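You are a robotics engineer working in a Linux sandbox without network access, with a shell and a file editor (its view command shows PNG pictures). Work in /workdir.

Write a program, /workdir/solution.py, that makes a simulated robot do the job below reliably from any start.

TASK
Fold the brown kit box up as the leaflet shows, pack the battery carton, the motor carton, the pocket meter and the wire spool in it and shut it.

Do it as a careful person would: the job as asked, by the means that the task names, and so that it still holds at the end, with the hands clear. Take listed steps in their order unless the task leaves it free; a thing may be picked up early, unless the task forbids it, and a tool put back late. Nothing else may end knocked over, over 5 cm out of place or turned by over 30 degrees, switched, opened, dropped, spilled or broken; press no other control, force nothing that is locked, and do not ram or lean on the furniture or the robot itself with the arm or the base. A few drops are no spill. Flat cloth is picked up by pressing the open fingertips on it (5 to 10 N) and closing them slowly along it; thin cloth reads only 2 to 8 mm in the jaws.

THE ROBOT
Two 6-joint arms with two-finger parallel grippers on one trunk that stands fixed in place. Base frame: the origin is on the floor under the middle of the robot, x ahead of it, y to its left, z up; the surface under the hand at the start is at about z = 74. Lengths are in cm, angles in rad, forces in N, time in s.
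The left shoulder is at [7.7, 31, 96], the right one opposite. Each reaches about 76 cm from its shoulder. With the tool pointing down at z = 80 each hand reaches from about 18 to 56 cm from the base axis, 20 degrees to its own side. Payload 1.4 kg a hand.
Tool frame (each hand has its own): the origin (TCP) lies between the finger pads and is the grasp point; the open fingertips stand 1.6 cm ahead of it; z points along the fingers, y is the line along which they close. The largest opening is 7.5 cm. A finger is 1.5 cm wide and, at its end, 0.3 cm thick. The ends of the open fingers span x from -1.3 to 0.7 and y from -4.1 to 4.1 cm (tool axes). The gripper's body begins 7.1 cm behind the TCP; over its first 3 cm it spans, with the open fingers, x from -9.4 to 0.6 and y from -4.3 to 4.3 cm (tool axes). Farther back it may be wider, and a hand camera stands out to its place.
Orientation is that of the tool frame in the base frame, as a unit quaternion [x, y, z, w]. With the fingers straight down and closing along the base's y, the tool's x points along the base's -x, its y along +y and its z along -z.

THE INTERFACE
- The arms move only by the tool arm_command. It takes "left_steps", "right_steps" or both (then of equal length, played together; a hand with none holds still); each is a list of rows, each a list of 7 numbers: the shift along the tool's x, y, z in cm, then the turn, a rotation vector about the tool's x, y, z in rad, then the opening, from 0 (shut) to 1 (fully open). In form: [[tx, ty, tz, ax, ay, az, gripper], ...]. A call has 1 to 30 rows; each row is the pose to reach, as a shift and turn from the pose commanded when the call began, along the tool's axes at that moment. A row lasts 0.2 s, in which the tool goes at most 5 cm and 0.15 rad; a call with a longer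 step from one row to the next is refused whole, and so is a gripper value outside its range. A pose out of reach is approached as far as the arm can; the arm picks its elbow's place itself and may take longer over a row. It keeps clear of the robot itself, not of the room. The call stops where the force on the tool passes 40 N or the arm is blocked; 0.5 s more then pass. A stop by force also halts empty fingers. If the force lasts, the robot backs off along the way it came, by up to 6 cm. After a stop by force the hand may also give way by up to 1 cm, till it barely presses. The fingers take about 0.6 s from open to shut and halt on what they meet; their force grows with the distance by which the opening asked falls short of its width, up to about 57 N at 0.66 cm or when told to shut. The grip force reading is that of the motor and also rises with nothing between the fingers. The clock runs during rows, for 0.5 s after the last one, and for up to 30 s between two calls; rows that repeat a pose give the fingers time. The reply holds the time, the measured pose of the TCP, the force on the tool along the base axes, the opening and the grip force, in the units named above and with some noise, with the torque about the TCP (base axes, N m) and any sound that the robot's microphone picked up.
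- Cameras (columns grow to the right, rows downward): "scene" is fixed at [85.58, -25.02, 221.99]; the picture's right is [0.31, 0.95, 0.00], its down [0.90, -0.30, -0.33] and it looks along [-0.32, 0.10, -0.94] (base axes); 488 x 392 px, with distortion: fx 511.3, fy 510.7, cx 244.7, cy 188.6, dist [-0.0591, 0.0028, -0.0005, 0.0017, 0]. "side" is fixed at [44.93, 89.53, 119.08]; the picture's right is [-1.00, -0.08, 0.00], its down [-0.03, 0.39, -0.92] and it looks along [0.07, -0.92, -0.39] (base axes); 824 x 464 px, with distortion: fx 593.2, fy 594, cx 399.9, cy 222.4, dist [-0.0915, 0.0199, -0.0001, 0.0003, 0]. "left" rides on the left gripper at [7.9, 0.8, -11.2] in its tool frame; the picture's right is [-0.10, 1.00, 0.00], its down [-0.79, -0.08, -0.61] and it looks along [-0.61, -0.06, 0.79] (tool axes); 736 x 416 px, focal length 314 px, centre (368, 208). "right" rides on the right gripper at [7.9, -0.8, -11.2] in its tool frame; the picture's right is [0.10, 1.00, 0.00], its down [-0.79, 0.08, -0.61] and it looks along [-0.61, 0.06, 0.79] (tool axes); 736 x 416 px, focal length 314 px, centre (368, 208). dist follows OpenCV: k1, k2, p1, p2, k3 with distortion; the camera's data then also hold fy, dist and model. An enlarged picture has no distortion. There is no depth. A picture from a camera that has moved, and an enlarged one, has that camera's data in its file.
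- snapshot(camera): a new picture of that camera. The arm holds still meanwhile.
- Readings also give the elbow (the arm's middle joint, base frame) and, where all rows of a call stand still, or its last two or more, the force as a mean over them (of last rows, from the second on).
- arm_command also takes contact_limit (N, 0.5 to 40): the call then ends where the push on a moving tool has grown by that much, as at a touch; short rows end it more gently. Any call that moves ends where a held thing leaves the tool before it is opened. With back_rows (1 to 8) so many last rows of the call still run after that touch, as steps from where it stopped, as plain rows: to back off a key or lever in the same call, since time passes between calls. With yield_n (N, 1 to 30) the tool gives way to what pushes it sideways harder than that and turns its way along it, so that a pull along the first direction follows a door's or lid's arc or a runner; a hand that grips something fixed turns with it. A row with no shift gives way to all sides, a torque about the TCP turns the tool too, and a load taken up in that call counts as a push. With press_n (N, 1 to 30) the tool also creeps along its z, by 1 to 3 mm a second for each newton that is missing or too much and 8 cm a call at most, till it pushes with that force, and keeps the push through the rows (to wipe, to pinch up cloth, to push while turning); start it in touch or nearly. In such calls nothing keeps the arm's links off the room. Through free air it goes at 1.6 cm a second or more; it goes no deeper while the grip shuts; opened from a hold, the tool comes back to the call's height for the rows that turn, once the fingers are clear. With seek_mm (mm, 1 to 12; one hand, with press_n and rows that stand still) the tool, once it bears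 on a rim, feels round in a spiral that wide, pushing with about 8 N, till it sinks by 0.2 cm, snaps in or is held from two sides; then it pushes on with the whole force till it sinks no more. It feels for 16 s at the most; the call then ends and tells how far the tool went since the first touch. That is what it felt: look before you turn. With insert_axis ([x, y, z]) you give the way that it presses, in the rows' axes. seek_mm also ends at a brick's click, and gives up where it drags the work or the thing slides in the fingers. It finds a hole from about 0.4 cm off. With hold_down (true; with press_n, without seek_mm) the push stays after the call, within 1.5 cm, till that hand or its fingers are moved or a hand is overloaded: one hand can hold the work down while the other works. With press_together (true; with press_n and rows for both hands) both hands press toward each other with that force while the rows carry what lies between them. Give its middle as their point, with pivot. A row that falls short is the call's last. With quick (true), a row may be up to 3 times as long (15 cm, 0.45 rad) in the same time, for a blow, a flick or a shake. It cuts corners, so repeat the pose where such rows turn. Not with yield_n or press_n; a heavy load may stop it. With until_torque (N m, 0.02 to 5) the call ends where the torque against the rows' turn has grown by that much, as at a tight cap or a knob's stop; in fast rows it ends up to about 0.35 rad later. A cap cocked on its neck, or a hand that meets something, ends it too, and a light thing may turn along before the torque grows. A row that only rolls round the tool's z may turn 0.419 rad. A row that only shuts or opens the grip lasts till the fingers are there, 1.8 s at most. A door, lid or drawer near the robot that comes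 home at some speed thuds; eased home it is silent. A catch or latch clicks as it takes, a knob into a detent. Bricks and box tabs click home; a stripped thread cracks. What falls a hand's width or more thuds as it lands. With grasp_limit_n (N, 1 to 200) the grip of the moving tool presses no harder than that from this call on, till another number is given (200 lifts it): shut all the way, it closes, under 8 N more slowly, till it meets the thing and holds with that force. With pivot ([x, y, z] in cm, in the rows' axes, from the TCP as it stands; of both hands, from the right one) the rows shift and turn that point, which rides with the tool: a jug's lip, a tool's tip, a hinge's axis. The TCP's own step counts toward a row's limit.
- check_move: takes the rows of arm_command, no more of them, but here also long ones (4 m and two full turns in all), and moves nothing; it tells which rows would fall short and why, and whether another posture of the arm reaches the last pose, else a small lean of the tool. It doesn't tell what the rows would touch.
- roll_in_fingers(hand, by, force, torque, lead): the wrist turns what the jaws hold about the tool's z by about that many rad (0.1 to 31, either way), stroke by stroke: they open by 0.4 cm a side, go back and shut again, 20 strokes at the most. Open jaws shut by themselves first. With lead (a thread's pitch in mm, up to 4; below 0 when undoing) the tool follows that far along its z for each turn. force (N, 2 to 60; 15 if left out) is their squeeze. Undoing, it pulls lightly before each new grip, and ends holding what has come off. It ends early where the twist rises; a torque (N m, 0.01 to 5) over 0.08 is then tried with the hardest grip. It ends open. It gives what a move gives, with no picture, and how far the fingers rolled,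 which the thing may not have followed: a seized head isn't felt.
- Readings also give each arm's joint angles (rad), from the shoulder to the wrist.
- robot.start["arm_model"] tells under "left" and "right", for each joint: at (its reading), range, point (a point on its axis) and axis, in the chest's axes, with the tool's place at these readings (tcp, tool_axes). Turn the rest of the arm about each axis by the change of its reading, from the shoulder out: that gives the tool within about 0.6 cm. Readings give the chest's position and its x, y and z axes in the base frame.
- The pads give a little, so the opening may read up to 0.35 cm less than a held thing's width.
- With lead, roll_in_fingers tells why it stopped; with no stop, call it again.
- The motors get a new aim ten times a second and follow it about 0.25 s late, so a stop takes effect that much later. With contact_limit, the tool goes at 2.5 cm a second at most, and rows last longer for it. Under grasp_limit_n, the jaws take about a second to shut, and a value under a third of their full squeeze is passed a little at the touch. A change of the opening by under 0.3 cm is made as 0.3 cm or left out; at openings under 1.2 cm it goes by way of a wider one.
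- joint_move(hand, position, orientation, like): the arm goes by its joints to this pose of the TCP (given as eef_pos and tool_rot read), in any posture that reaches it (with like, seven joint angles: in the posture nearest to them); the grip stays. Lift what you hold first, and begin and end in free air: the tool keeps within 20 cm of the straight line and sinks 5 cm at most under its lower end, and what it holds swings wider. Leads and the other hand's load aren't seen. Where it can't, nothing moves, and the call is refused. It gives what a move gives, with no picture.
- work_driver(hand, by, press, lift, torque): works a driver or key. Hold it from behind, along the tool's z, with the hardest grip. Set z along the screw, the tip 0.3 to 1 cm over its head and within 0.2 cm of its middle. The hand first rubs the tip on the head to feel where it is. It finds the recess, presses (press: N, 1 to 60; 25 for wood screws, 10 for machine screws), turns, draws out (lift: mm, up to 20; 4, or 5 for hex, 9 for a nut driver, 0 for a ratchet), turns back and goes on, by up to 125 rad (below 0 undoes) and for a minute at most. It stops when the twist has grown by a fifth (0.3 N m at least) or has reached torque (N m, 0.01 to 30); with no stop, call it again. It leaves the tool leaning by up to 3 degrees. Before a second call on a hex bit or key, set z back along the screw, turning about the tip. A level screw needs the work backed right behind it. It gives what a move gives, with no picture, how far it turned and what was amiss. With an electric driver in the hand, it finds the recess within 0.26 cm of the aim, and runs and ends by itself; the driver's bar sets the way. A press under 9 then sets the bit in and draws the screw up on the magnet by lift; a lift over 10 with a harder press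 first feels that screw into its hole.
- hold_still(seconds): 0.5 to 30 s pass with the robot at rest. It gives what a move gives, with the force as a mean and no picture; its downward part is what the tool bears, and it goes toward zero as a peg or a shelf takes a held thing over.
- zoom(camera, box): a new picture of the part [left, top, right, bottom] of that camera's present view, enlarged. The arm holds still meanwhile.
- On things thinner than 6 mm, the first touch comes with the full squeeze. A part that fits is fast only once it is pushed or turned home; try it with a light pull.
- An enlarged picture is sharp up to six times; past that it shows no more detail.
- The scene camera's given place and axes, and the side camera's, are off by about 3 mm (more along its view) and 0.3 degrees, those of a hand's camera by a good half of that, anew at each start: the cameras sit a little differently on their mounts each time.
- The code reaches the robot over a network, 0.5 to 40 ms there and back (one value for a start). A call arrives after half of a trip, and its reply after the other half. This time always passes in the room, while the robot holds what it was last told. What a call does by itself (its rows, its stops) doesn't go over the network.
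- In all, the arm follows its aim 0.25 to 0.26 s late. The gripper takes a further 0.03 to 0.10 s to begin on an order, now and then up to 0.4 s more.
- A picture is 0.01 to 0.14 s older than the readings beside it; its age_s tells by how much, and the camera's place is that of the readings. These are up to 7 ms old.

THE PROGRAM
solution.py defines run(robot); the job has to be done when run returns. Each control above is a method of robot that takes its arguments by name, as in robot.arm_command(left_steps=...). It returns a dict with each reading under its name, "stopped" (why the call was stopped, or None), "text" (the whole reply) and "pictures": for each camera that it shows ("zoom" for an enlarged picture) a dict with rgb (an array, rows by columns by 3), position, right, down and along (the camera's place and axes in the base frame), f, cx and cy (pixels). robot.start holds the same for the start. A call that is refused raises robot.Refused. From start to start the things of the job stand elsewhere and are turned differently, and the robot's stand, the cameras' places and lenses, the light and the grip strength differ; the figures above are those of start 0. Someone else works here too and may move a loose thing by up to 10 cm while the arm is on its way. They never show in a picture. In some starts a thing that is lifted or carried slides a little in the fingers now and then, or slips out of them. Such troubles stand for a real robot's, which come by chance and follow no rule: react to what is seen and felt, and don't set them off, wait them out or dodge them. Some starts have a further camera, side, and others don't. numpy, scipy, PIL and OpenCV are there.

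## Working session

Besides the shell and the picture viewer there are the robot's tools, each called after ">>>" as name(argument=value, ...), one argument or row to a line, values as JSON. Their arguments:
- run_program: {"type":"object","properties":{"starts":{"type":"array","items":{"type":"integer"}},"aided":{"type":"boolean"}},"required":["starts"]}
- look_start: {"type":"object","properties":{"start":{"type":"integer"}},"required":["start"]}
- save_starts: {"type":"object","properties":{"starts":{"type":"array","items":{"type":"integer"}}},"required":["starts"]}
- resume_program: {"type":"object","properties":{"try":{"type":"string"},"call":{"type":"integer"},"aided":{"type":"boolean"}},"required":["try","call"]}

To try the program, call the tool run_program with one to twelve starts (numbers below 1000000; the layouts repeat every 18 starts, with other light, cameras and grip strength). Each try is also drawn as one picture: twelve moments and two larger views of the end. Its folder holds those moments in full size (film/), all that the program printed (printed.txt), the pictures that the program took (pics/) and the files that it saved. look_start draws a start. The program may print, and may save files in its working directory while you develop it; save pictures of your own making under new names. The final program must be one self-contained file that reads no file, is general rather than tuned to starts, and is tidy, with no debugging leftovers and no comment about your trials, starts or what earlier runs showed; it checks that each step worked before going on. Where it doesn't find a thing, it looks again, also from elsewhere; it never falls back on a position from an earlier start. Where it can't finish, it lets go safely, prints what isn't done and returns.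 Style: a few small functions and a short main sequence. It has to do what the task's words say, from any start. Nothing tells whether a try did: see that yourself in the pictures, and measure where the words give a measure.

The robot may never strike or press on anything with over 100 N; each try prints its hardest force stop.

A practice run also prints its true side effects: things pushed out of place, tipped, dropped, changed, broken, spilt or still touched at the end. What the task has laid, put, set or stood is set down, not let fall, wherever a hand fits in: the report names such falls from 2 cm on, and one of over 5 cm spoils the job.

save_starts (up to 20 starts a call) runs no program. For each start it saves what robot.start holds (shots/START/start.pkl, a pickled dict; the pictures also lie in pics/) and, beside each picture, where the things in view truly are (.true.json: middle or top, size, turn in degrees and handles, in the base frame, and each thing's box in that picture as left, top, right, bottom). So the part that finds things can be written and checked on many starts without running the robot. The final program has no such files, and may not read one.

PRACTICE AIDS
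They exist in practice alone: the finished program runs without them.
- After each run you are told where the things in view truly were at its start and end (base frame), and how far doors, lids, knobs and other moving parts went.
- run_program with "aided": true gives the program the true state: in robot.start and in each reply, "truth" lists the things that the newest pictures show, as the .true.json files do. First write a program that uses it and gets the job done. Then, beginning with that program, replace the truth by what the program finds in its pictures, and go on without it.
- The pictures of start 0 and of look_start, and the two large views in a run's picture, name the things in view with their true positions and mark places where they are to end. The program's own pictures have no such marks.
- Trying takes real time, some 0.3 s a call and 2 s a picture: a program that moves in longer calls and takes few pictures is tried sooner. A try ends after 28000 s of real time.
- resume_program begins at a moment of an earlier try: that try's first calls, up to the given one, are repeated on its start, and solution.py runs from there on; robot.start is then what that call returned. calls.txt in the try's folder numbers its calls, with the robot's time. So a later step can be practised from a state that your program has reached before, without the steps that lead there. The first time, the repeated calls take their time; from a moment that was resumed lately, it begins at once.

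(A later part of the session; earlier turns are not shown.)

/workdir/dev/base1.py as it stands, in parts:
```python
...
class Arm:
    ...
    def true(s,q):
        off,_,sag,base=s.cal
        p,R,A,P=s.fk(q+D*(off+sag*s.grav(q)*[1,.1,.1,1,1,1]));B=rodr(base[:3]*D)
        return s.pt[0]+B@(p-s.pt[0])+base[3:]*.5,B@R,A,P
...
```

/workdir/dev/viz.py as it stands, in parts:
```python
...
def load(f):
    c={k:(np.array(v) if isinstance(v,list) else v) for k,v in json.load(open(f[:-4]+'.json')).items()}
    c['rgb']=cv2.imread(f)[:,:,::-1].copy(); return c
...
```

```bash
cd /workdir; ls; ls dev runs; cat dev/base1.py; cat dev/cals.py | cut -c1-300; cat L
```

```text
L
dev
pics
runs
shots
solution.py
start0
tmp
dev:
base0.py
base1.py
cals.py
dry.py
e1.py
e2.py
e3.py
e4.py
e5.py
e6.py
fitcal.py
fitcal2.py
kin.py
outline.py
viz.py

runs:
002_start2
003_start3
004_start14
004_start17
004_start2
005_start14
006_start17
007_start17
008_start17
009_start17
010_start17
011_start17
import json, pickle
import numpy as np, cv2
from scipy.spatial.transform import Rotation as Rot
np.set_printoptions(precision=2, suppress=True, linewidth=200)
D=np.pi/180
DOWN=np.diag([-1.,1,-1])
J=[0,1,3,4,5,6]
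def rodr(v): return cv2.Rodrigues(np.asarray(v,float))[0]
def rvec(R): return Rot.from_matrix(R).as_rotvec()
def rx(d): return rodr([d*D,0,0])
def ry(d): return rodr([0,d*D,0])
def rz(d): return rodr([0,0,d*D])
def project(c,P):
    d=np.atleast_2d(P)-c['position']; x=d@c['right']/(d@c['along']); y=d@c['down']/(d@c['along'])
    if 'dist' in c:
        k1,k2,p1,p2,k3=c['dist']; r2=x*x+y*y; s=1+k1*r2+k2*r2**2+k3*r2**3
        x,y=x*s+2*p1*x*y+p2*(r2+2*x*x),y*s+p1*(r2+2*y*y)+2*p2*x*y
    return np.c_[c['cx']+c['f']*x,c['cy']+c.get('fy',c['f'])*y]
class Arm:
    def __init__(s,model,h,cal):
        m=model[h]; s.h=h; C=np.array([0,0,96.])
        s.at=np.array(m['at'])[J]; s.lim=np.array(m['range'])[J]
        s.pt=np.array(m['point'])[J]+C; s.ax=np.array(m['axis'])[J]; s.ax/=np.linalg.norm(s.ax,axis=1)[:,None]
        s.p0=np.array(m['tcp'])+C; s.R0=Rot.from_matrix(np.array(m['tool_axes']).T).as_matrix()
        s.cal=np.array(cal); s.q=s.at.copy(); s.g=1.
    def fk(s,q):
        R=np.eye(3);t=np.zeros(3);A=[];P=[]
        for a,p,d in zip(s.ax,s.pt,q-s.at):
            A.append(R@a);P.append(R@p+t)
            Q=rodr(a*d); t=t+R@(p-Q@p); R=R@Q
        return R@s.p0+t,R@s.R0,np.array(A),np.array(P)
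    def grav(s,q):
        p,R,A,P=s.fk(q)
        cs=np.array([(P[1]+P[2])/2,(P[2]+P[3])/2,(P[3]+P[4])/2,p+R@[-4.4,0,-10]]);t=np.zeros(6)
        for c,m,f in zip(cs,[1.47,.98,.5,1.],[2,3,4,6]):
            d=(c-P[:f])/100; t[:f]+=9.81*m*(A[:f,1]*d[:,0]-A[:f,0]*d[:,1])
        return t
    def true(s,q):
        off,_,sag,base=s.cal
        p,R,A,P=s.fk(q+D*(off+sag*s.grav(q)*[1,.1,.1,1,1,1]));B=rodr(base[:3]*D)
        return s.pt[0]+B@(p-s.pt[0])+base[3:]*.5,B@R,A,P
    def ik(s,p,R,q,it=30):
        for _ in range(it):
            a,B,A,P=s.true(q); e=np.r_[p-a,20*rvec(R@B.T)]
            if np.abs(e).max()<4e-3: break
            Jm=np.vstack([np.cross(A,a-P).T,20*A.T]); d=np.linalg.solve(Jm.T@Jm+.5*np.eye(6),Jm.T@e)
            q=np.clip(q+d*min(1,.4/np.abs(d).max()),s.lim[:,0]+.02,s.lim[:,1]-.02)
        return q,np.linalg.norm(e)
class Bot:
    def __init__(s,robot,cal,model=None):
        s.r=robot; s.last=robot.start; s.cams=robot.start['pictures']; s.log=open('log.txt','w')
        s.A={h:Arm(model or robot.start['arm_model'],h,c) for h,c in zip(('right','left'),cal)}
    def say(s,*a): print(*a,file=s.log,flush=True)
    def goal(s,h): return s.A[h].true(s.A[h].q)[:2]
    def pose(s,h): return s.A[h].true(np.array(s.last[h+'_joint angles'])[J])[:2]
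    def move(s,v=15,w=0.6,hold=0,opts={},**goals):
        n=1;st={h:s.goal(h) for h in goals}
        for h,(p,R,g) in goals.items():
            n=max(n,np.linalg.norm(p-st[h][0])/(v*.2),np.linalg.norm(rvec(st[h][1].T@R))/(w*.2))
        n=int(np.ceil(n)); paths={}
        for h,(p,R,g) in goals.items():
            p0,R0=st[h]; rv=rvec(R0.T@R); g0=s.A[h].g
            paths[h]=[(p0+(np.array(p)-p0)*min(1,k/n),R0@rodr(rv*min(1,k/n)),g0+(g-g0)*min(1,k/n)) for k in range(1,n+1+hold)]
        return s.play(paths,opts)
    def play(s,paths,opts={}):
        n=len(next(iter(paths.values())))
        for a in range(0,n,30):
            kw={}
            for h,P in paths.items():
                A=s.A[h];p0,R0=A.fk(A.q)[:2];rows=[]
                for p,R,g in P[a:a+30]:
                    A.q,e=A.ik(p,R,A.q);A.g=g
                    if e>.3: raise RuntimeError(f'IK short {h} {e:.2f} {A.q} at {(p-s.O)@s.RB}')
                    p,R=A.fk(A.q)[:2]; rows.append([*map(float,R0.T@(p-p0)),*map(float,rvec(R0.T@R)),float(np.clip(g,0,1))])
                kw[h+'_steps']=rows
            s.last=s.r.arm_command(**kw,**opts)
            ex=[l for l in s.last['text'].split('\n') if not l.startswith(('left_','right_','time_s','chest','left joints','right joints'))]
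            if ex or s.last['stopped']: s.say('!!',ex,s.last['stopped'])
            if s.last['stopped'] or 'out of reach' in s.last['text']:
                for h in paths: s.A[h].q=np.array(s.last[h+'_joint angles'])[J]
                if not opts: raise RuntimeError('short')
                break
        return s.last
    def truth(s): return {t['name'].replace('brown kit box ','').replace('brown kit ',''):t for t in s.last.get('truth',[])}
    def rep(s,tag,*hs):
        T=s.truth();o=tag+' '+' '.join('%s=%.1f'%(''.join(w[0] for w in n.split()).upper()+('g' if 'wing' in n else ''),t['now']) for n,t in sorted(T.items()) if 'now' in t and abs(t['now'])>.15)
        if 'box' in T: d=np.round((T['box']['centre']-s.O)@s.RB-[0,0,.1],1);o+=' B%.1f,%.1f,%.1f y%.0f t%s'%(*d,T['box']['yaw'],T['box']['tilt']) if abs(d).max()>.15 or T['box']['tilt'] else ''
        for h in hs:
            p,R=s.pose(h);c=s.goal(h); o+=' |%s %.2f,%.2f,%.2f e%.2f,%.2f,%.2f F%.0f,%.0f,%.0f'%(h[0],*(p+R@[.1,0,1.8]-s.O)@s.RB,*(p-c[0])@s.RB,*np.array(s.last[h+'_contact_force'])@s.RB)
        s.say(o)
    def zoom(s,cam,P,half):
        c=s.cams[cam]; u,v=project(c,P)[0]; H,W=c['rgb'].shape[:2]
        a=half*c['f']/((np.array(P)-c['position'])@c['along']); e=a*H/W
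        u=np.clip(u,a,W-a);v=np.clip(v,e,H-e)
        return s.r.zoom(camera=cam,box=[int(u-a),int(v-e),int(u+a),int(v+e)])['pictures']['zoom']
    def setbox(s):
        b=s.truth()['box'];s.O=np.array([*b['centre'][:2],74.]);s.RB=rz(b['yaw']+180)
    def at(s,tip,R,g=0,off=(0,0,1.6)):
        R=s.RB@R; return s.O+s.RB@np.array(tip,float)-R@np.array(off,float),R,g
CAL14= [[[-0.19, 0.422, 0.752, 0.074, -0.127, 0.772], [0.081, -0.444, -0.046, -0.586, 0.832, -0.624], [-0.0, 0.438, -0.153, 0.665, 0.606, -0.006], [-0.054, -1.422, -0.175, 0.783, 0.124, 0.051]], [[0.307, -0.325, 0.421, -0.09, 0.821, -0.974], [-0.766, -0.468, 0.074, 0.181, 0.496, 0.631], [0.0, 0.489,
CAL17= [[[0.472, -0.526, 0.866, -2.848, 1.508, 1.716], [-1.061, -0.766, 0.318, 0.85, 0.053, -0.423], [-0.0, 0.771, -0.323, 0.545, 0.673, 0.011], [-0.055, -1.067, 0.443, -0.919, -0.406, 0.184]], [[-0.404, 0.84, -0.12, 3.181, -2.541, 6.245], [0.229, -1.734, -1.132, -0.359, -0.47, -0.119], [0.0, 0.031,
CAL2= [[[-0.177, -0.439, 0.497, -2.462, -1.001, -0.147], [-0.378, 0.503, -0.19, -0.356, 0.635, 0.314], [0.0, 0.679, -0.401, 0.821, 0.51, 0.001], [-0.033, -0.878, -0.145, -1.663, 0.058, 0.105]], [[0.271, 0.156, -0.084, 1.655, 1.562, -1.222], [0.445, -0.402, 0.249, -0.466, -0.111, 1.119], [-0.0, 0.221
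#!/bin/bash
# show log of the newest try and make a sheet of its pictures
d=$(ls -d /workdir/runs/* | sort | tail -1); [ -n "$1" ] && d=$(ls -d /workdir/runs/$1*|tail -1); echo $d; cat $d/log.txt 2>/dev/null; tail -5 $d/printed.txt
python3 - <<PY
import sys;sys.path.insert(0,'/workdir/dev')
from viz import *
f=[x for x in sorted(glob.glob('$d/pics/*.png')) if '/000_' not in x]
if f: sheet(f[-${2:-9}:],'/workdir/tmp/a.png',3,.62,.7)
PY
```

```bash
cd /workdir; cat dev/e5.py; echo ------; cat dev/e6.py; echo -----; cat dev/dry.py
```

```text
TIP=(.1,0,1.8)
def run(robot):
    b=Bot(robot,CAL17); b.setbox()
    b.move(left=b.at((2,24,18),DOWN,1,TIP),right=b.at((-5,-22,18),DOWN,1,TIP)); robot.snapshot(camera='scene')
    for h,s,F in(('right',-1,10),('left',1,6)):
        c=(b.truth()['box']['centre']-b.O)@b.RB
        def pose(a,gap,z=0,g=None):
            R=ry(-s*a)@rz(90)@DOWN
            return b.at((c[0]+s*7.3,c[1],.28+z),R,gap/7.5 if g is None else g,(.1,s*gap/2,1.8))
        b.move(**{h:pose(-3,7.3,6)}); b.move(**{h:pose(-3,7.3,.5)},hold=1);b.rep('over',h)
        b.move(**{h:pose(-3,7.3,-2.5)},v=3,hold=1);b.rep('down',h)
        b.play({h:[pose(-3,6.2,-2.5,0)]*8},dict(grasp_limit_n=F));b.rep('shut %s %s'%(b.last[h+'_finger_gap'],b.last[h+'_finger_force']),h)
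        robot.snapshot(camera=h);robot.snapshot(camera='scene')
        for a in(2,6,10,15,20,25,30):
            b.move(**{h:pose(a,b.last[h+'_finger_gap'],-2.5,0)},v=3,w=.2,hold=1) if 0 else b.play({h:[pose(a,b.last[h+'_finger_gap'],-2.5,0)]*3})
            b.rep('a%d %s %s'%(a,b.last[h+'_finger_gap'],b.last[h+'_finger_force']),h)
        robot.snapshot(camera=h);b.zoom('side',b.O+[s*9,0,2],12);robot.snapshot(camera='scene')
        gap=b.last[h+'_finger_gap']
        b.play({h:[pose(30,gap,z,1) for z in np.linspace(-2.5,6,12)]});b.rep('open',h)
        b.move(**{h:b.at((s*3,s*23,18),DOWN,1,TIP)});robot.snapshot(camera='scene');b.rep('away')
------
TIP=(.1,0,1.8)
def run(robot):
    b=Bot(robot,CAL17); b.setbox()
    RL=rz(-90)@DOWN
    b.move(left=(np.array([38,14,83.]),DOWN,1),right=(np.array([38,-14,90.]),DOWN,1))
    def look():
        c=robot.snapshot(camera='left')['pictures']['left']; b.cams=dict(left=c)
        p,R=b.pose('right');pl,Rl=b.pose('left');p0,R0=b.A['left'].fk(np.array(b.last['left_joint angles'])[J])[:2]
        P=p0+R0@Rl.T@(p+R@[0,0,1]-pl); b.say(np.linalg.norm(P-c['position']),(P-c['position'])@R/np.linalg.norm(P-c['position']))
        b.zoom('left',P,3.2)
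    b.move(left=(np.array([38,8,80.]),rx(-25)@RL,1))
    b.move(right=(np.array([38,-5,89.]),rx(10)@rz(0)@DOWN,.15),hold=2);look()
    b.move(right=(np.array([38,-5,89.]),rx(30)@rz(90)@DOWN,.15),hold=2);look()
    b.move(right=(np.array([38,-5,89.]),rx(30)@rz(45)@DOWN,.15),hold=2);look()
    c=robot.snapshot(camera='right')['pictures']['right']
    robot.zoom(camera='right',box=[310,130,430,198])
-----
"""Kinematic dry run of solution.py: python3 dev/dry.py START"""
import sys,pickle,json,os,numpy as np,runpy
def spheres(A,q,g):
    p,R,ax,P=A.fk(q);S=[];h=g*3.75
    for s in(-1,1):
        for x,y,z,r in((.1,.1,1.3,.4),(-.3,.3,0,.9),(-1,.5,-2,1.3),(-.5,1,-4.5,1.3),(-3,1,-4.3,1.3),(-6,1,-5.8,1.2),(-8.3,1,-6.3,1.2),(-.5,1,-6.3,1.2)): S.append((*(p+R@[x,s*(h+y),z]),r))
        for x in(-.9,-4.4,-8): S.append((*(p+R@[x,s*2.8,-8]),1.7))
    for z in(-10,-13,-16,-19): S.append((*(p+R@[-4.4,0,z]),3))
    for x,r in((1,.9),(3,.9),(5,.9),(8.6,1.9)): S.append((*(p+R@[x,(.8 if A.h=='left' else -.8)*x/8,-12]),r))
    W=p+R@[-4.4,0,-16.6];u=(P[4]-W)/np.linalg.norm(P[4]-W)
    for t in(4,7): S.append((*(W+u*t),3))
    S.append((*((P[3]+P[4])/2),3.2))
    for t in np.linspace(0,1,7): S.append((*(P[3]+(P[2]-P[3])*t),4))
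    for t in np.linspace(0,.7,5): S.append((*(P[2]+(P[1]-P[2])*t),4))
    return np.array(S)
def gaps(SL,SR):
    d=(np.linalg.norm(SL[:,None,:3]-SR[None,:,:3],axis=2)-SL[:,None,3]-SR[None,:,3]).min()
    f=lambda S:(np.linalg.norm(np.maximum(np.abs(S[:-5,:3]-[6,0,85.5])-[11.5,42,3.8],0),axis=1)-S[:-5,3]).min()
    t=lambda S:(np.delete(S,[0,1,11,12],0)@[0,0,1,-1]).min()-74
    return d,f(SL),f(SR),t(SL),t(SR)
class Fake:
    class Refused(Exception): pass
    def __init__(s,st,ns):
        s.start=pickle.load(open(f'/workdir/shots/{st}/start.pkl','rb'));d={}
        for c in s.start['pictures']:
            for t in json.load(open(f'/workdir/shots/{st}/pics/000_{c}.true.json'))['things']: d[t['name']]=t
        s.start['truth']=list(d.values());s.n=0
        s.A={h:ns['Arm'](s.start['arm_model'],h,np.zeros((4,6))) for h in('left','right')};s.ns=ns
    def reply(s):
        r=dict(s.start);r['text']=''
        for h,A in s.A.items(): r[h+'_joint angles']=np.insert(A.q,2,0).tolist();r[h+'_finger_gap']=A.g*7.5
        return r
    def arm_command(s,**kw):
        s.n+=1;hs=[h for h in s.A if h+'_steps' in kw];st={h:s.A[h].fk(s.A[h].q)[:2] for h in hs};G=[]
        for i in range(len(kw[hs[0]+'_steps'])):
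            for h in hs:
                A=s.A[h];r=np.array(kw[h+'_steps'][i]);p,R=st[h];p0,R0=A.fk(A.q)[:2];p,R=p+R@r[:3],R@s.ns['rodr'](r[3:6])
                if np.linalg.norm(p-p0)>5 or np.linalg.norm(s.ns['rvec'](R@R0.T))>.15: print('call',s.n,'row too long',i)
                A.q,e=A.ik(p,R,A.q);A.g=r[6]
            G.append(gaps(*[spheres(A,A.q,A.g) for A in s.A.values()]))
        G=np.min(G,0)
        if G[:3].min()<1.5 or G[3:].min()<.3: print('call',s.n,'gaps arm-arm,plateL,plateR,tableL,tableR',G.round(1))
        return s.reply()
    def zoom(s,**k): s.n+=1;return dict(s.start,pictures={'zoom':s.start['pictures']['scene']})
    def snapshot(s,**k): s.n+=1;return s.start
    def hold_still(s,**k): s.n+=1;return s.reply()
if __name__=='__main__':
    ns=runpy.run_path('/workdir/solution.py');os.chdir('/workdir/tmp');ns['run'](Fake(int(sys.argv[1]),ns))
    os.system('grep "IK short" log.txt | head -5')
```

View /workdir/start0/pics/000_scene.png

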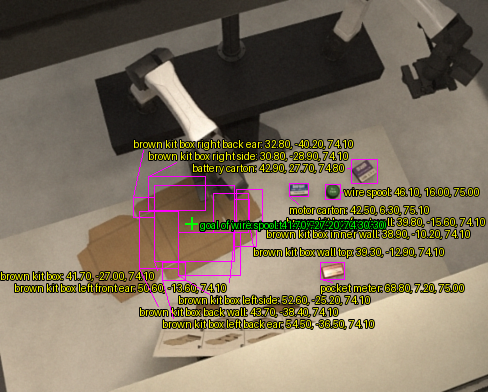

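```bash
cd /workdir; python3 -c "
import json
d=json.load(open('shots/17/pics/000_scene.true.json'))
print({k:v for k,v in d.items() if k!='things'})
for t in d['things']: print(json.dumps(t))
"; ls tmp pics | head -80; cat dev/viz.py; cat dev/outline.py
```

```text
{'time_s': 0.0}
{"name": "brown kit box", "centre": [40.8, 5.0, 74.1], "size": [17.3, 18.3, 0.3], "yaw": -178.0, "tilt": 0, "foot_top_z": [74.0, 74.3], "box": [169, 187, 266, 265]}
{"name": "battery carton", "centre": [63.6, 24.4, 74.8], "size": [5.9, 5.2, 1.6], "yaw": -121.0, "tilt": 0, "foot_top_z": [74.0, 75.6], "box": [159, 107, 190, 138]}
{"name": "brown kit box inside", "top": [40.9, 4.9, 74.3], "size": [14.6, 14.6], "yaw": -178.0}
{"name": "motor carton", "centre": [29.4, 28.1, 75.1], "size": [5.5, 3.2, 2.2], "yaw": -89.0, "tilt": 0, "foot_top_z": [74.0, 76.2], "box": [93, 236, 122, 258]}
{"name": "pocket meter", "centre": [60.7, 7.6, 75.0], "size": [6.2, 3.4, 2.0], "yaw": 176.0, "tilt": 0, "foot_top_z": [74.0, 76.0], "box": [224, 138, 246, 167]}
{"name": "wire spool", "centre": [37.8, 31.6, 75.0], "size": [4.2, 4.2, 2.1], "yaw": 59.0, "tilt": 0, "foot_top_z": [74.0, 76.1], "box": [106, 200, 115, 219]}
{"name": "brown kit box right back ear", "centre": [30.1, -6.8, 74.1], "handles": [[30.6, -8.8, 74.1]], "moves": "turns", "axis": [-1.0, -0.03, 0.0], "pivot": [30.0, -4.1, 74.1], "now": 0.0, "shut_open": [90.0, 0.0]}
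{"name": "brown kit box right side", "centre": [29.8, 4.7, 74.1], "moves": "turns", "axis": [-0.03, 1.0, 0.0], "pivot": [32.2, 4.8, 74.1], "now": 0.0, "shut_open": [90.0, 0.0], "box": [163, 257, 216, 293]}
{"name": "brown kit box right front ear", "centre": [29.5, 16.5, 74.1], "handles": [[29.8, 18.8, 74.1]], "moves": "turns", "axis": [1.0, 0.03, 0.0], "pivot": [29.5, 13.5, 74.1], "now": -0.0, "shut_open": [90.0, 0.0], "box": [141, 251, 170, 276]}
{"name": "brown kit box inner wall", "centre": [40.4, 22.0, 74.1], "handles": [[40.3, 23.6, 74.1]], "moves": "turns", "axis": [1.0, 0.03, 0.0], "pivot": [40.4, 19.7, 74.1], "now": 0.0, "shut_open": [90.0, 0.0], "box": [130, 178, 171, 248]}
{"name": "brown kit box wall top", "centre": [40.5, 19.3, 74.1], "moves": "turns", "axis": [1.0, 0.03, 0.0], "pivot": [40.5, 19.0, 74.1], "now": -0.0, "shut_open": [90.0, 0.0], "box": [148, 183, 173, 249]}
{"name": "brown kit box front wall", "centre": [40.5, 16.6, 74.1], "moves": "turns", "axis": [1.0, 0.03, 0.0], "pivot": [40.6, 14.2, 74.1], "now": -0.0, "shut_open": [90.0, 0.0], "box": [149, 182, 193, 256]}
{"name": "brown kit box back wall", "centre": [41.2, -6.5, 74.1], "moves": "turns", "axis": [-1.0, -0.03, 0.0], "pivot": [41.1, -4.1, 74.1], "now": -0.0, "shut_open": [90.0, 0.0], "box": [255, 209, 286, 262]}
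{"name": "brown kit box right lid wing", "centre": [31.4, -18.2, 74.1], "handles": [[30.1, -19.3, 74.1]], "moves": "turns", "axis": [-0.03, 1.0, 0.0], "pivot": [33.3, -17.8, 74.1], "now": 0.0, "shut_open": [90.0, 0.0], "box": [275, 286, 337, 320]}
{"name": "brown kit box lid", "centre": [41.5, -17.6, 74.1], "moves": "turns", "axis": [-1.0, -0.03, 0.0], "pivot": [41.2, -8.9, 74.1], "now": 0.0, "shut_open": [90.0, 0.0], "box": [273, 215, 357, 305]}
{"name": "brown kit box left front ear", "centre": [51.6, 17.1, 74.1], "handles": [[50.5, 19.3, 74.1]], "moves": "turns", "axis": [1.0, 0.03, 0.0], "pivot": [51.7, 14.1, 74.1], "now": -0.0, "shut_open": [90.0, 0.0], "box": [171, 166, 199, 187]}
pics:

tmp:
_0.png
_18.png
_21.png
_24.png
_3.png
_6.png
a.png
b.png
cal14.pkl
cal17.pkl
cal2.pkl
geo.py
log.txt
scenes_a.png
scenes_b.png
v.py
import json,cv2,numpy as np,glob,sys
sys.path.insert(0,'/workdir/dev')
from base0 import project,rz
def load(f):
    c={k:(np.array(v) if isinstance(v,list) else v) for k,v in json.load(open(f[:-4]+'.json')).items()}
    c['rgb']=cv2.imread(f)[:,:,::-1].copy(); return c
def ortho(c,O,R,xr,yr,s,z=0):
    xs=np.arange(xr[0],xr[1],1/s);ys=np.arange(yr[1],yr[0],-1/s)
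    X,Y=np.meshgrid(xs,ys);P=O+np.c_[X.ravel(),Y.ravel(),np.full(X.size,z)]@R.T
    uv=project(c,P).astype(np.float32).reshape(*X.shape,2)
    im=cv2.remap(c['rgb'],uv[...,0],uv[...,1],cv2.INTER_CUBIC)
    H,W=c['rgb'].shape[:2]
    return im,(uv[...,0]>1)&(uv[...,0]<W-2)&(uv[...,1]>1)&(uv[...,1]<H-2)
def sheet(files,out,cols=3,scale=1.0,gain=None):
    ims=[cv2.imread(f) for f in files]
    h=max(i.shape[0] for i in ims);w=max(i.shape[1] for i in ims)
    o=[]
    for f,i in zip(files,ims):
        if gain: i=(255*(i/255.)**gain).astype(np.uint8)
        c=np.zeros((h,w,3),np.uint8);c[:i.shape[0],:i.shape[1]]=i
        c=cv2.resize(c,None,fx=scale,fy=scale,interpolation=cv2.INTER_AREA if scale<1 else cv2.INTER_CUBIC)
        cv2.putText(c,f.split('/')[-1][:-4],(3,14),0,.5,(0,255,255),1);o.append(c)
    while len(o)%cols:o.append(o[0]*0)
    cv2.imwrite(out,np.vstack([np.hstack(o[k:k+cols]) for k in range(0,len(o),cols)]))
import numpy as np
HALF=[(0,19.27),(3.02,19.27),(3.2,19.58),(6.33,19.58),(6.5,19.27),(8.08,19.27),(8.38,14.08),(8.77,14.08),(8.77,8.92),(8.96,8.92),(8.96,14.82),(12.23,14.82),(13.24,12.88),(13.24,8.92),(13.44,8.92),(13.44,-8.92),(13.24,-8.92),(13.24,-12.38),(12.23,-14.35),(8.96,-14.35),(8.96,-8.92),(8.65,-8.92),(8.65,-14.04),(8.27,-14.04),(8.27,-14.62),(8.9,-14.75),(10.0,-15.4),(10.75,-16.3),(12.2,-18.98),(12.2,-29.06),(8.27,-30.58),(8.27,-31.3),(7.67,-31.3),(6.54,-35.25),(0,-35.25)]
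OUT=np.array(HALF[1:-1]+[(-x,y) for x,y in HALF[-2:0:-1]])
```

```bash
cd /workdir; for r in 008 009 010 011; do echo == $r; cat runs/${r}_start17/log.txt | cut -c1-150 | head -70; done; cat runs/011_start17/printed.txt; ls runs/011_start17
```

```text
== 008
flat25 push  B[ 0.1 -0.  -0. ] -178.0 t0 |r p[  0.42 -35.15   0.28] e[ 0.39 -0.99  0.41] F[ 3. -4.  2.] g0.0
   up.5  B[ 0.1 -0.  -0. ] -178.0 t0 |r p[  0.36 -35.17   0.36] e[ 0.33 -1.01 -0.3 ] F[ 3. -4. -1.] g0.0
   up1.2  B[ 0.1 -0.  -0. ] -178.0 t0 |r p[ -0.09 -34.46   1.02] e[-0.08 -0.31 -0.36] F[-0. -1. -0.] g0.0
   off  B[ 0.1 -0.  -0. ] -178.0 t0
flat40 push  B[ 0.1 -0.  -0. ] -178.0 t0 |r p[  0.39 -35.19   0.29] e[ 0.37 -0.99  0.45] F[ 2. -4.  2.] g0.0
   up.5  B[ 0.1 -0.  -0. ] -178.0 t0 |r p[  0.4  -35.15   0.38] e[ 0.37 -0.94 -0.25] F[ 2. -4. -1.] g0.0
   up1.2  B[ 0.1 -0.  -0. ] -178.0 t0 |r p[ -0.02 -34.67   0.88] e[-0.02 -0.47 -0.45] F[ 2. -2. -1.] g0.0
   off  B[ 0.1 -0.  -0. ] -178.0 t0
pad0 push  B[ 0.1 -0.  -0. ] -178.0 t0 |r p[  0.05 -32.57   0.53] e[ 0.04 -1.51  0.63] F[-1. -4.  4.] g6.0
   up.5  B[ 0.1 -0.  -0. ] -178.0 t0 |r p[  0.   -31.35   0.64] e[ 0.   -0.34 -0.06] F[ 0.  0. -0.] g6.0
   up1.2  B[ 0.1 -0.  -0. ] -178.0 t0 |r p[ -0.15 -31.3    1.18] e[-0.14 -0.28 -0.22] F[-0. -0. -2.] g6.0
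   off  B[ 0.1 -0.  -0. ] -178.0 t0
pad20 push  B[ 0.1 -0.  -0. ] -178.0 t0 |r p[  0.29 -32.22   1.25] e[ 0.28 -0.93  0.33] F[ 3. -5.  2.] g6.0
   up.5  B[ 0.1 -0.  -0. ] -178.0 t0 |r p[  0.23 -32.15   1.49] e[ 0.21 -0.87 -0.23] F[ 3. -2. -2.] g6.0
   up1.2 ld=1 B[ 0.1 -0.  -0. ] -178.0 t0 |r p[  0.14 -32.15   2.  ] e[ 0.13 -0.86 -0.41] F[-1. -2. -0.] g6.0
   off  B[ 0.1 -0.  -0. ] -178.0 t0
pad40 push  B[ 0.1 -0.  -0. ] -178.0 t0 |r p[  0.4  -32.73   2.24] e[ 0.38 -0.87  0.45] F[ 1. -3.  3.] g6.0
   up.5  B[ 0.1 -0.  -0. ] -178.0 t0 |r p[  0.12 -32.65   2.28] e[ 0.1  -0.78 -0.31] F[-1. -3.  1.] g6.0
   up1.2  B[ 0.1 -0.  -0. ] -178.0 t0 |r p[ -0.12 -32.2    2.86] e[-0.12 -0.34 -0.44] F[ 1. -1. -1.] g6.0
   off  B[ 0.1 -0.  -0. ] -178.0 t0
pad55 push  B[ 0.1 -0.  -0. ] -178.0 t0 |r p[  0.28 -33.45   2.85] e[ 0.25 -0.97  0.56] F[ 2. -5.  3.] g6.0
   up.5  B[ 0.1 -0.  -0. ] -178.0 t0 |r p[  0.28 -33.24   2.95] e[ 0.25 -0.76 -0.14] F[ 7. -8. -3.] g6.0
   up1.2 ld=1 B[ 0.1 -0.  -0. ] -178.0 t0 |r p[  0.24 -33.27   3.26] e[ 0.21 -0.79 -0.53] F[ 0. -4. -2.] g6.0
   off  B[ 0.1 -0.  -0. ] -179.0 t0
slant25 push  B[ 0.1 -0.  -0. ] -179.0 t0 |r p[  0.48 -34.92   0.53] e[ 0.43 -1.12  0.49] F[ 1. -5.  3.] g0.0
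   up.5  B[ 0.1 -0.  -0. ] -179.0 t0 |r p[  0.33 -34.64   0.68] e[ 0.3  -0.84 -0.16] F[-1. -2.  2.] g0.0
   up1.2  B[ 0.1 -0.  -0. ] -179.0 t0 |r p[ -0.31 -33.92   1.04] e[-0.3  -0.13 -0.5 ] F[ 0. -1. -0.] g0.0
   off  B[ 0.1 -0.  -0. ] -179.0 t0
flat55 push  B[ 0.1 -0.  -0. ] -179.0 t0 |r p[  0.34 -35.19   0.35] e[ 0.31 -0.96  0.55] F[ 1. -5.  1.] g0.0
   up.5  B[ 0.1 -0.  -0. ] -179.0 t0 |r p[  0.29 -35.16   0.38] e[ 0.26 -0.93 -0.22] F[-0. -2. -0.] g0.0
   up1.2 ld=1 B[ 0.1 -0.  -0. ] -179.0 t0 |r p[  0.29 -35.16   0.82] e[ 0.25 -0.93 -0.48] F[ 1. -4. -1.] g0.0
   off  B[ 0.1 -0.  -0. ] -179.0 t0
== 009
pad12 push  B[ 0.1 -0.1 -0. ] -178.0 t0 |r p[-10.78  -2.96   0.63] e[-0.76  0.05  0.27] F[-5. -6.  4.] g4.5
   up0.5  B[ 0.2 -0.1 -0. ] -178.0 t0 |r p[-10.68  -3.03   0.75] e[-0.65 -0.02 -0.4 ] F[-1. -1. -0.] g4.5
   up1.0  B[ 0.2 -0.1 -0. ] -178.0 t0 |r p[-10.42  -3.14   1.13] e[-0.4  -0.13 -0.53] F[-1.  1. -0.] g4.5
   up1.5  B[ 0.2 -0.1 -0. ] -178.0 t0 |r p[-10.32  -2.97   1.71] e[-0.31  0.03 -0.45] F[-0.  1. -1.] g4.5
   up2.0  B[ 0.2 -0.1 -0. ] -178.0 t0 |r p[-10.29  -2.91   2.3 ] e[-0.28  0.09 -0.36] F[ 3.  6. -2.] g4.5
   off  B[ 0.2 -0.1 -0. ] -178.0 t0
pad12 push  B[ 0.7 -0.4 -0. ] -178.0 t0 |r p[-10.16  -3.05   0.57] e[-1.21 -0.04  0.21] F[-4. -1.  1.] g4.5
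   up0.5  B[ 0.8 -0.4 -0. ] -177.0 t0 |r p[-10.06  -3.11   0.69] e[-1.1  -0.1  -0.46] F[-2.  0. -0.] g4.5
   up1.0  B[ 0.8 -0.4 -0. ] -177.0 t0 |r p[-9.42 -3.37  1.21] e[-0.49 -0.35 -0.45] F[-1.  0. -1.] g4.5
   up1.5  B[ 0.8 -0.4 -0. ] -177.0 t0 |r p[-9.24 -2.93  1.84] e[-0.32  0.07 -0.32] F[-0.  0. -0.] g4.5
   up2.0  B[ 0.8 -0.4 -0. ] -177.0 t0 |r p[-9.28 -2.99  2.2 ] e[-0.36  0.02 -0.46] F[ 0.  0. -1.] g4.5
   off  B[ 0.8 -0.5 -0. ] -177.0 t0
pad20 push  B[ 0.8 -0.5 -0. ] -177.0 t0 |r p[-10.21  -2.9    0.97] e[-0.76  0.1   0.32] F[-5. -2.  2.] g4.5
   up0.5  B[ 0.8 -0.5 -0. ] -177.0 t0 |r p[-10.19  -3.08   1.06] e[-0.73 -0.07 -0.39] F[-2.  1. -0.] g4.5
   up1.0  B[ 0.8 -0.5 -0. ] -177.0 t0 |r p[-9.78 -3.01  1.59] e[-0.33 -0.01 -0.36] F[ 3.  4. -3.] g4.5
   up1.5  B[ 0.8 -0.5 -0. ] -177.0 t0 |r p[-9.71 -2.95  2.1 ] e[-0.27  0.05 -0.35] F[ 1.  1. -0.] g4.5
   up2.0  B[ 0.8 -0.5 -0. ] -177.0 t0 |r p[-9.75 -3.    2.59] e[-0.31  0.   -0.36] F[-0.  1. -1.] g4.5
   off  B[ 0.8 -0.5 -0. ] -177.0 t0
pad20 push  B[ 1.5 -0.9 -0. ] -175.0 t0 |r p[-9.47 -3.04  0.97] e[-1.   -0.03  0.33] F[-3. -1.  4.] g4.5
   up0.5  B[ 1.5 -0.9 -0. ] -175.0 t0 |r p[-9.45 -3.01  1.05] e[-0.98  0.   -0.39] F[-2.  1. -0.] g4.5
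   up1.0  B[ 1.5 -0.9 -0. ] -175.0 t0 |r p[-9.13 -3.27  1.4 ] e[-0.67 -0.25 -0.55] F[ 0.  1. -1.] g4.5
   up1.5  B[ 1.5 -0.9 -0. ] -175.0 t0 |r p[-8.75 -3.02  2.05] e[-0.31 -0.02 -0.41] F[-0. -0. -0.] g4.5
   up2.0  B[ 1.5 -0.9 -0. ] -175.0 t0 |r p[-8.64 -3.05  2.59] e[-0.2  -0.05 -0.36] F[ 1.  1. -2.] g4.5
   off  B[ 1.6 -0.9 -0. ] -175.0 t0
!! ['right hand out of reach, approached as far as the arm can: row 3 (row 3: the arm would meet the other arm; short by 0.3 cm and 0.0 rad)'] None
== 010
  B0.4,-0.6,-0.0 y-178 t0 |r 0.07,-34.93,5.02 e0.07,0.03,0.19 F-2,1,1
  B0.4,-0.6,-0.0 y-178 t0 |r -0.02,-34.92,2.17 e-0.01,0.04,0.63 F-2,1,2
push  B0.4,-0.6,-0.0 y-178 t0 |r 0.13,-34.15,2.09 e0.09,-1.67,0.58 F2,-9,3
z0.3  B0.4,-0.6,-0.0 y-178 t0 |r 0.13,-34.15,2.13 e0.09,-1.67,0.02 F2,-9,1
z0.6  B0.4,-0.6,-0.0 y-178 t0 |r 0.13,-34.11,2.17 e0.10,-1.62,-0.22 F1,-7,2
z0.9  B0.4,-0.6,-0.0 y-178 t0 |r 0.10,-34.06,2.15 e0.08,-1.56,-0.54 F3,-6,0
z1.2 L=0.2 B0.4,-0.6,-0.0 y-178 t0 |r 0.15,-34.08,2.24 e0.12,-1.58,-0.75 F2,-7,-1
z1.5 BW=0.2 L=0.7 B0.4,-0.6,-0.0 y-178 t0 |r 0.12,-34.10,2.48 e0.09,-1.59,-0.80 F1,-7,-2
z2.0 BW=0.6 L=1.1 B0.4,-0.6,-0.0 y-178 t0 |r 0.13,-34.07,2.79 e0.10,-1.56,-0.98 F-1,-4,-1
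z2.5 BW=1.1 L=1.8 B0.4,-0.6,-0.0 y-178 t0 |r 0.15,-34.01,3.36 e0.13,-1.50,-0.92 F3,-6,-2
a10 BW=1.9 L=4.5 LF=1.4 B0.5,-0.6,-0.0 y-178 t0 |r 0.33,-33.75,4.79 e0.28,-2.29,-0.95 F-1,-8,0
a15 BW=3.4 L=7.8 LF=2.6 B0.5,-0.5,-0.0 y-178 t0 |r 0.39,-33.36,6.76 e0.34,-2.29,-0.93 F1,-9,0
a20 BW=5.2 L=10.9 LF=3.9 B0.5,-0.5,-0.0 y-178 t0 |r 0.36,-32.87,8.73 e0.31,-2.35,-0.87 F-1,-7,1
a30 BW=7.0 L=19.3 LF=5.2 B0.5,-0.5,-0.0 y-178 t0 |r 0.33,-31.41,12.40 e0.29,-2.42,-0.82 F-1,-7,2
a40 L=41.9 LF=5.2 B0.5,-0.5,-0.0 y-178 t0 |r 0.29,-28.27,16.58 e0.25,-1.43,0.01 F7,-9,2
a50 L=54.4 LF=5.1 B0.5,-0.5,-0.0 y-178 t0 |r 0.27,-24.92,19.65 e0.25,-0.70,0.19 F0,-3,2
a60 BW=3.5 L=61.4 LF=4.7 B0.5,-0.5,-0.0 y-178 t0 |r 0.23,-21.60,21.90 e0.21,-0.39,0.14 F3,-2,1
a70 BW=7.6 L=67.6 LF=4.1 B0.5,-0.5,-0.0 y-178 t0 |r 0.20,-18.06,23.50 e0.19,-0.17,0.05 F2,-1,1
a60 BW=3.6 L=63.1 LF=3.4 B0.5,-0.5,-0.0 y-178 t0 |r 0.08,-21.18,22.12 e0.07,0.03,0.36 F-1,1,0
a50 L=56.7 LF=3.2 B0.5,-0.5,-0.0 y-178 t0 |r 0.19,-24.45,20.06 e0.16,-0.25,0.59 F-2,-0,2
a40 L=46.2 LF=2.9 B0.5,-0.5,-0.0 y-178 t0 |r 0.25,-27.41,17.58 e0.22,-0.61,0.96 F-4,-1,4
a30 L=34.1 LF=2.6 B0.5,-0.5,-0.0 y-178 t0 |r 0.32,-30.25,14.19 e0.27,-1.32,0.88 F-1,-5,4
a20 L=20.4 LF=2.6 B0.5,-0.5,-0.0 y-178 t0 |r 0.33,-32.52,9.61 e0.29,-2.01,-0.01 F-0,-6,3
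a10 L=8.1 LF=1.7 B0.5,-0.5,-0.0 y-178 t0 |r 0.32,-33.67,5.20 e0.29,-2.20,-0.52 F-2,-6,1
off LF=0.9 B0.5,-0.5,-0.0 y-178 t0 |r 0.14,-38.73,4.92 e0.08,0.00,0.13 F-1,1,0
10s LF=0.9 B0.5,-0.6,-0.0 y-178 t0
== 011
over  |r -11.01,-0.02,0.91 e-0.06,-0.02,0.32 F1,1,0
down  |r -10.96,0.04,0.08 e-0.01,0.04,2.49 F-2,-4,9
shut 4.59 4.7 RS=0.6 |r -10.76,0.11,0.06 e-0.37,0.12,2.44 F1,4,10
a2 2.84 0.0  B1.0,0.2,-0.0 y-179 t0 |r -9.80,0.28,0.17 e-0.22,0.28,2.31 F-5,-7,8
a6 0.1 0.0  B0.7,0.3,-0.0 y-178 t0 |r -8.77,0.39,0.26 e-0.07,0.38,2.33 F6,6,6
a10 0.07 0.1  B0.7,0.3,-0.0 y-178 t0 |r -8.61,0.33,0.19 e-1.20,0.32,2.39 F-4,-1,7
a15 0.07 0.1  B0.7,0.3,-0.0 y-178 t0 |r -8.62,0.38,0.18 e-1.21,0.36,2.37 F-1,1,7
IK short right 1.13 [ 0.85  1.61  0.15  1.52  1.27 -0.81]
IK short right 1.13 [ 0.85  1.61  0.15  1.52  1.27 -0.81]
IK short right 1.13 [ 0.85  1.61  0.15  1.52  1.27 -0.81]
a20 0.07 0.0 FW=0.3 RBE=0.2 RFE=0.2 B1.8,0.8,-0.0 y-179 t0 |r -8.02,0.54,-0.54 e-2.72,-1.72,2.70 F1,3,5
IK short right 2.47 [ 0.83  1.62  0.15  1.52  1.22 -0.84]
IK short right 2.47 [ 0.83  1.62  0.15  1.52  1.22 -0.84]
IK short right 2.47 [ 0.83  1.62  0.15  1.52  1.22 -0.84]
a25 0.07 0.1 FW=0.3 RBE=0.2 RFE=0.2 B1.8,0.8,-0.0 y-179 t0 |r -7.14,1.44,0.21 e-1.88,-0.79,3.88 F-2,-2,11
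IK short right 4.41 [ 0.81  1.63  0.15  1.52  1.17 -0.88]
IK short right 4.41 [ 0.81  1.63  0.15  1.52  1.17 -0.88]
IK short right 4.41 [ 0.81  1.63  0.15  1.52  1.17 -0.88]
a30 0.07 0.0 FW=0.3 RBE=0.2 RFE=0.2 B1.8,0.8,-0.0 y-179 t0 |r -7.20,1.49,0.26 e-1.94,-0.69,4.23 F-2,-0,12
IK short right 4.41 [ 0.81  1.63  0.15  1.52  1.17 -0.88]
IK short right 4.67 [ 0.81  1.61  0.15  1.52  1.17 -0.88]
IK short right 4.95 [ 0.81  1.6   0.15  1.52  1.17 -0.88]
IK short right 5.24 [ 0.81  1.58  0.15  1.52  1.17 -0.88]
IK short right 5.55 [ 0.81  1.57  0.15  1.52  1.17 -0.88]
IK short right 5.87 [ 0.81  1.55  0.15  1.52  1.17 -0.88]
IK short right 6.2 [ 0.81  1.53  0.15  1.52  1.17 -0.88]
IK short right 6.55 [ 0.81  1.52  0.15  1.52  1.17 -0.88]
IK short right 6.9 [ 0.81  1.5   0.15  1.52  1.17 -0.88]
IK short right 7.27 [ 0.81  1.49  0.15  1.52  1.17 -0.88]
IK short right 7.64 [ 0.8   1.47  0.15  1.52  1.17 -0.88]
IK short right 8.02 [ 0.8   1.46  0.15  1.52  1.17 -0.88]
open LFE=0.2 RBE=0.6 RFE=0.5 RS=0.2 B7.7,0.5,0.1 y172 t0 |r -2.78,4.76,3.79 e-0.27,-0.06,-0.38 F0,-0,-2
IK short right 29.3 [ 0.79  2.04  0.05  1.52  1.18 -0.8 ]
IK short right 29.52 [ 0.76  2.04  0.05  1.52  1.2  -0.71]
IK short right 29.83 [ 0.73  2.04  0.05  1.52  1.23 -0.62]
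IK short right 30.21 [ 0.7   2.04  0.05  1.52  1.25 -0.53]
IK short right 30.67 [ 0.67  2.04  0.05  1.52  1.28 -0.45]
IK short right 31.2 [ 0.64  2.04  0.05  1.52  1.3  -0.37]
IK short right 31.8 [ 0.6   2.04  0.05  1.52  1.33 -0.29]
IK short right 32.48 [ 0.57  2.04  0.05  1.52  1.36 -0.21]
IK short right 33.21 [ 0.53  2.04  0.05  1.52  1.38 -0.14]
IK short right 34.01 [ 0.49  2.04  0.05  1.52  1.41 -0.06]
IK short right 34.85 [0.45 2.04 0.05 1.52 1.44 0.01]
IK short right 35.74 [0.4  2.04 0.05 1.52 1.47 0.08]
IK short right 36.67 [0.36 2.04 0.05 1.52 1.49 0.15]
IK short right 37.64 [0.31 2.04 0.05 1.52 1.52 0.22]
Traceback (most recent call last):
  File "solution.py", line 122, in run
    b.move(**{h:b.at((s*3,s*23,18),DOWN,1,TIP)});robot.snapshot(camera='scene');b.rep('away')
    ~~~~~~^^^^^^^^^^^^^^^^^^^^^^^^^^^^^^^^^^^^^^
  File "solution.py", line 64, in move
    return s.play(paths,opts)
           ~~~~~~^^^^^^^^^^^^
  File "solution.py", line 76, in play
    s.last=s.r.arm_command(**kw,**opts)
           ~~~~~~~~~~~~~~~^^^^^^^^^^^^^
Refused: row 1 steps farther than a row can; nothing moved
calls.txt
film
film.png
log.txt
pics
printed.txt
solution.py
```

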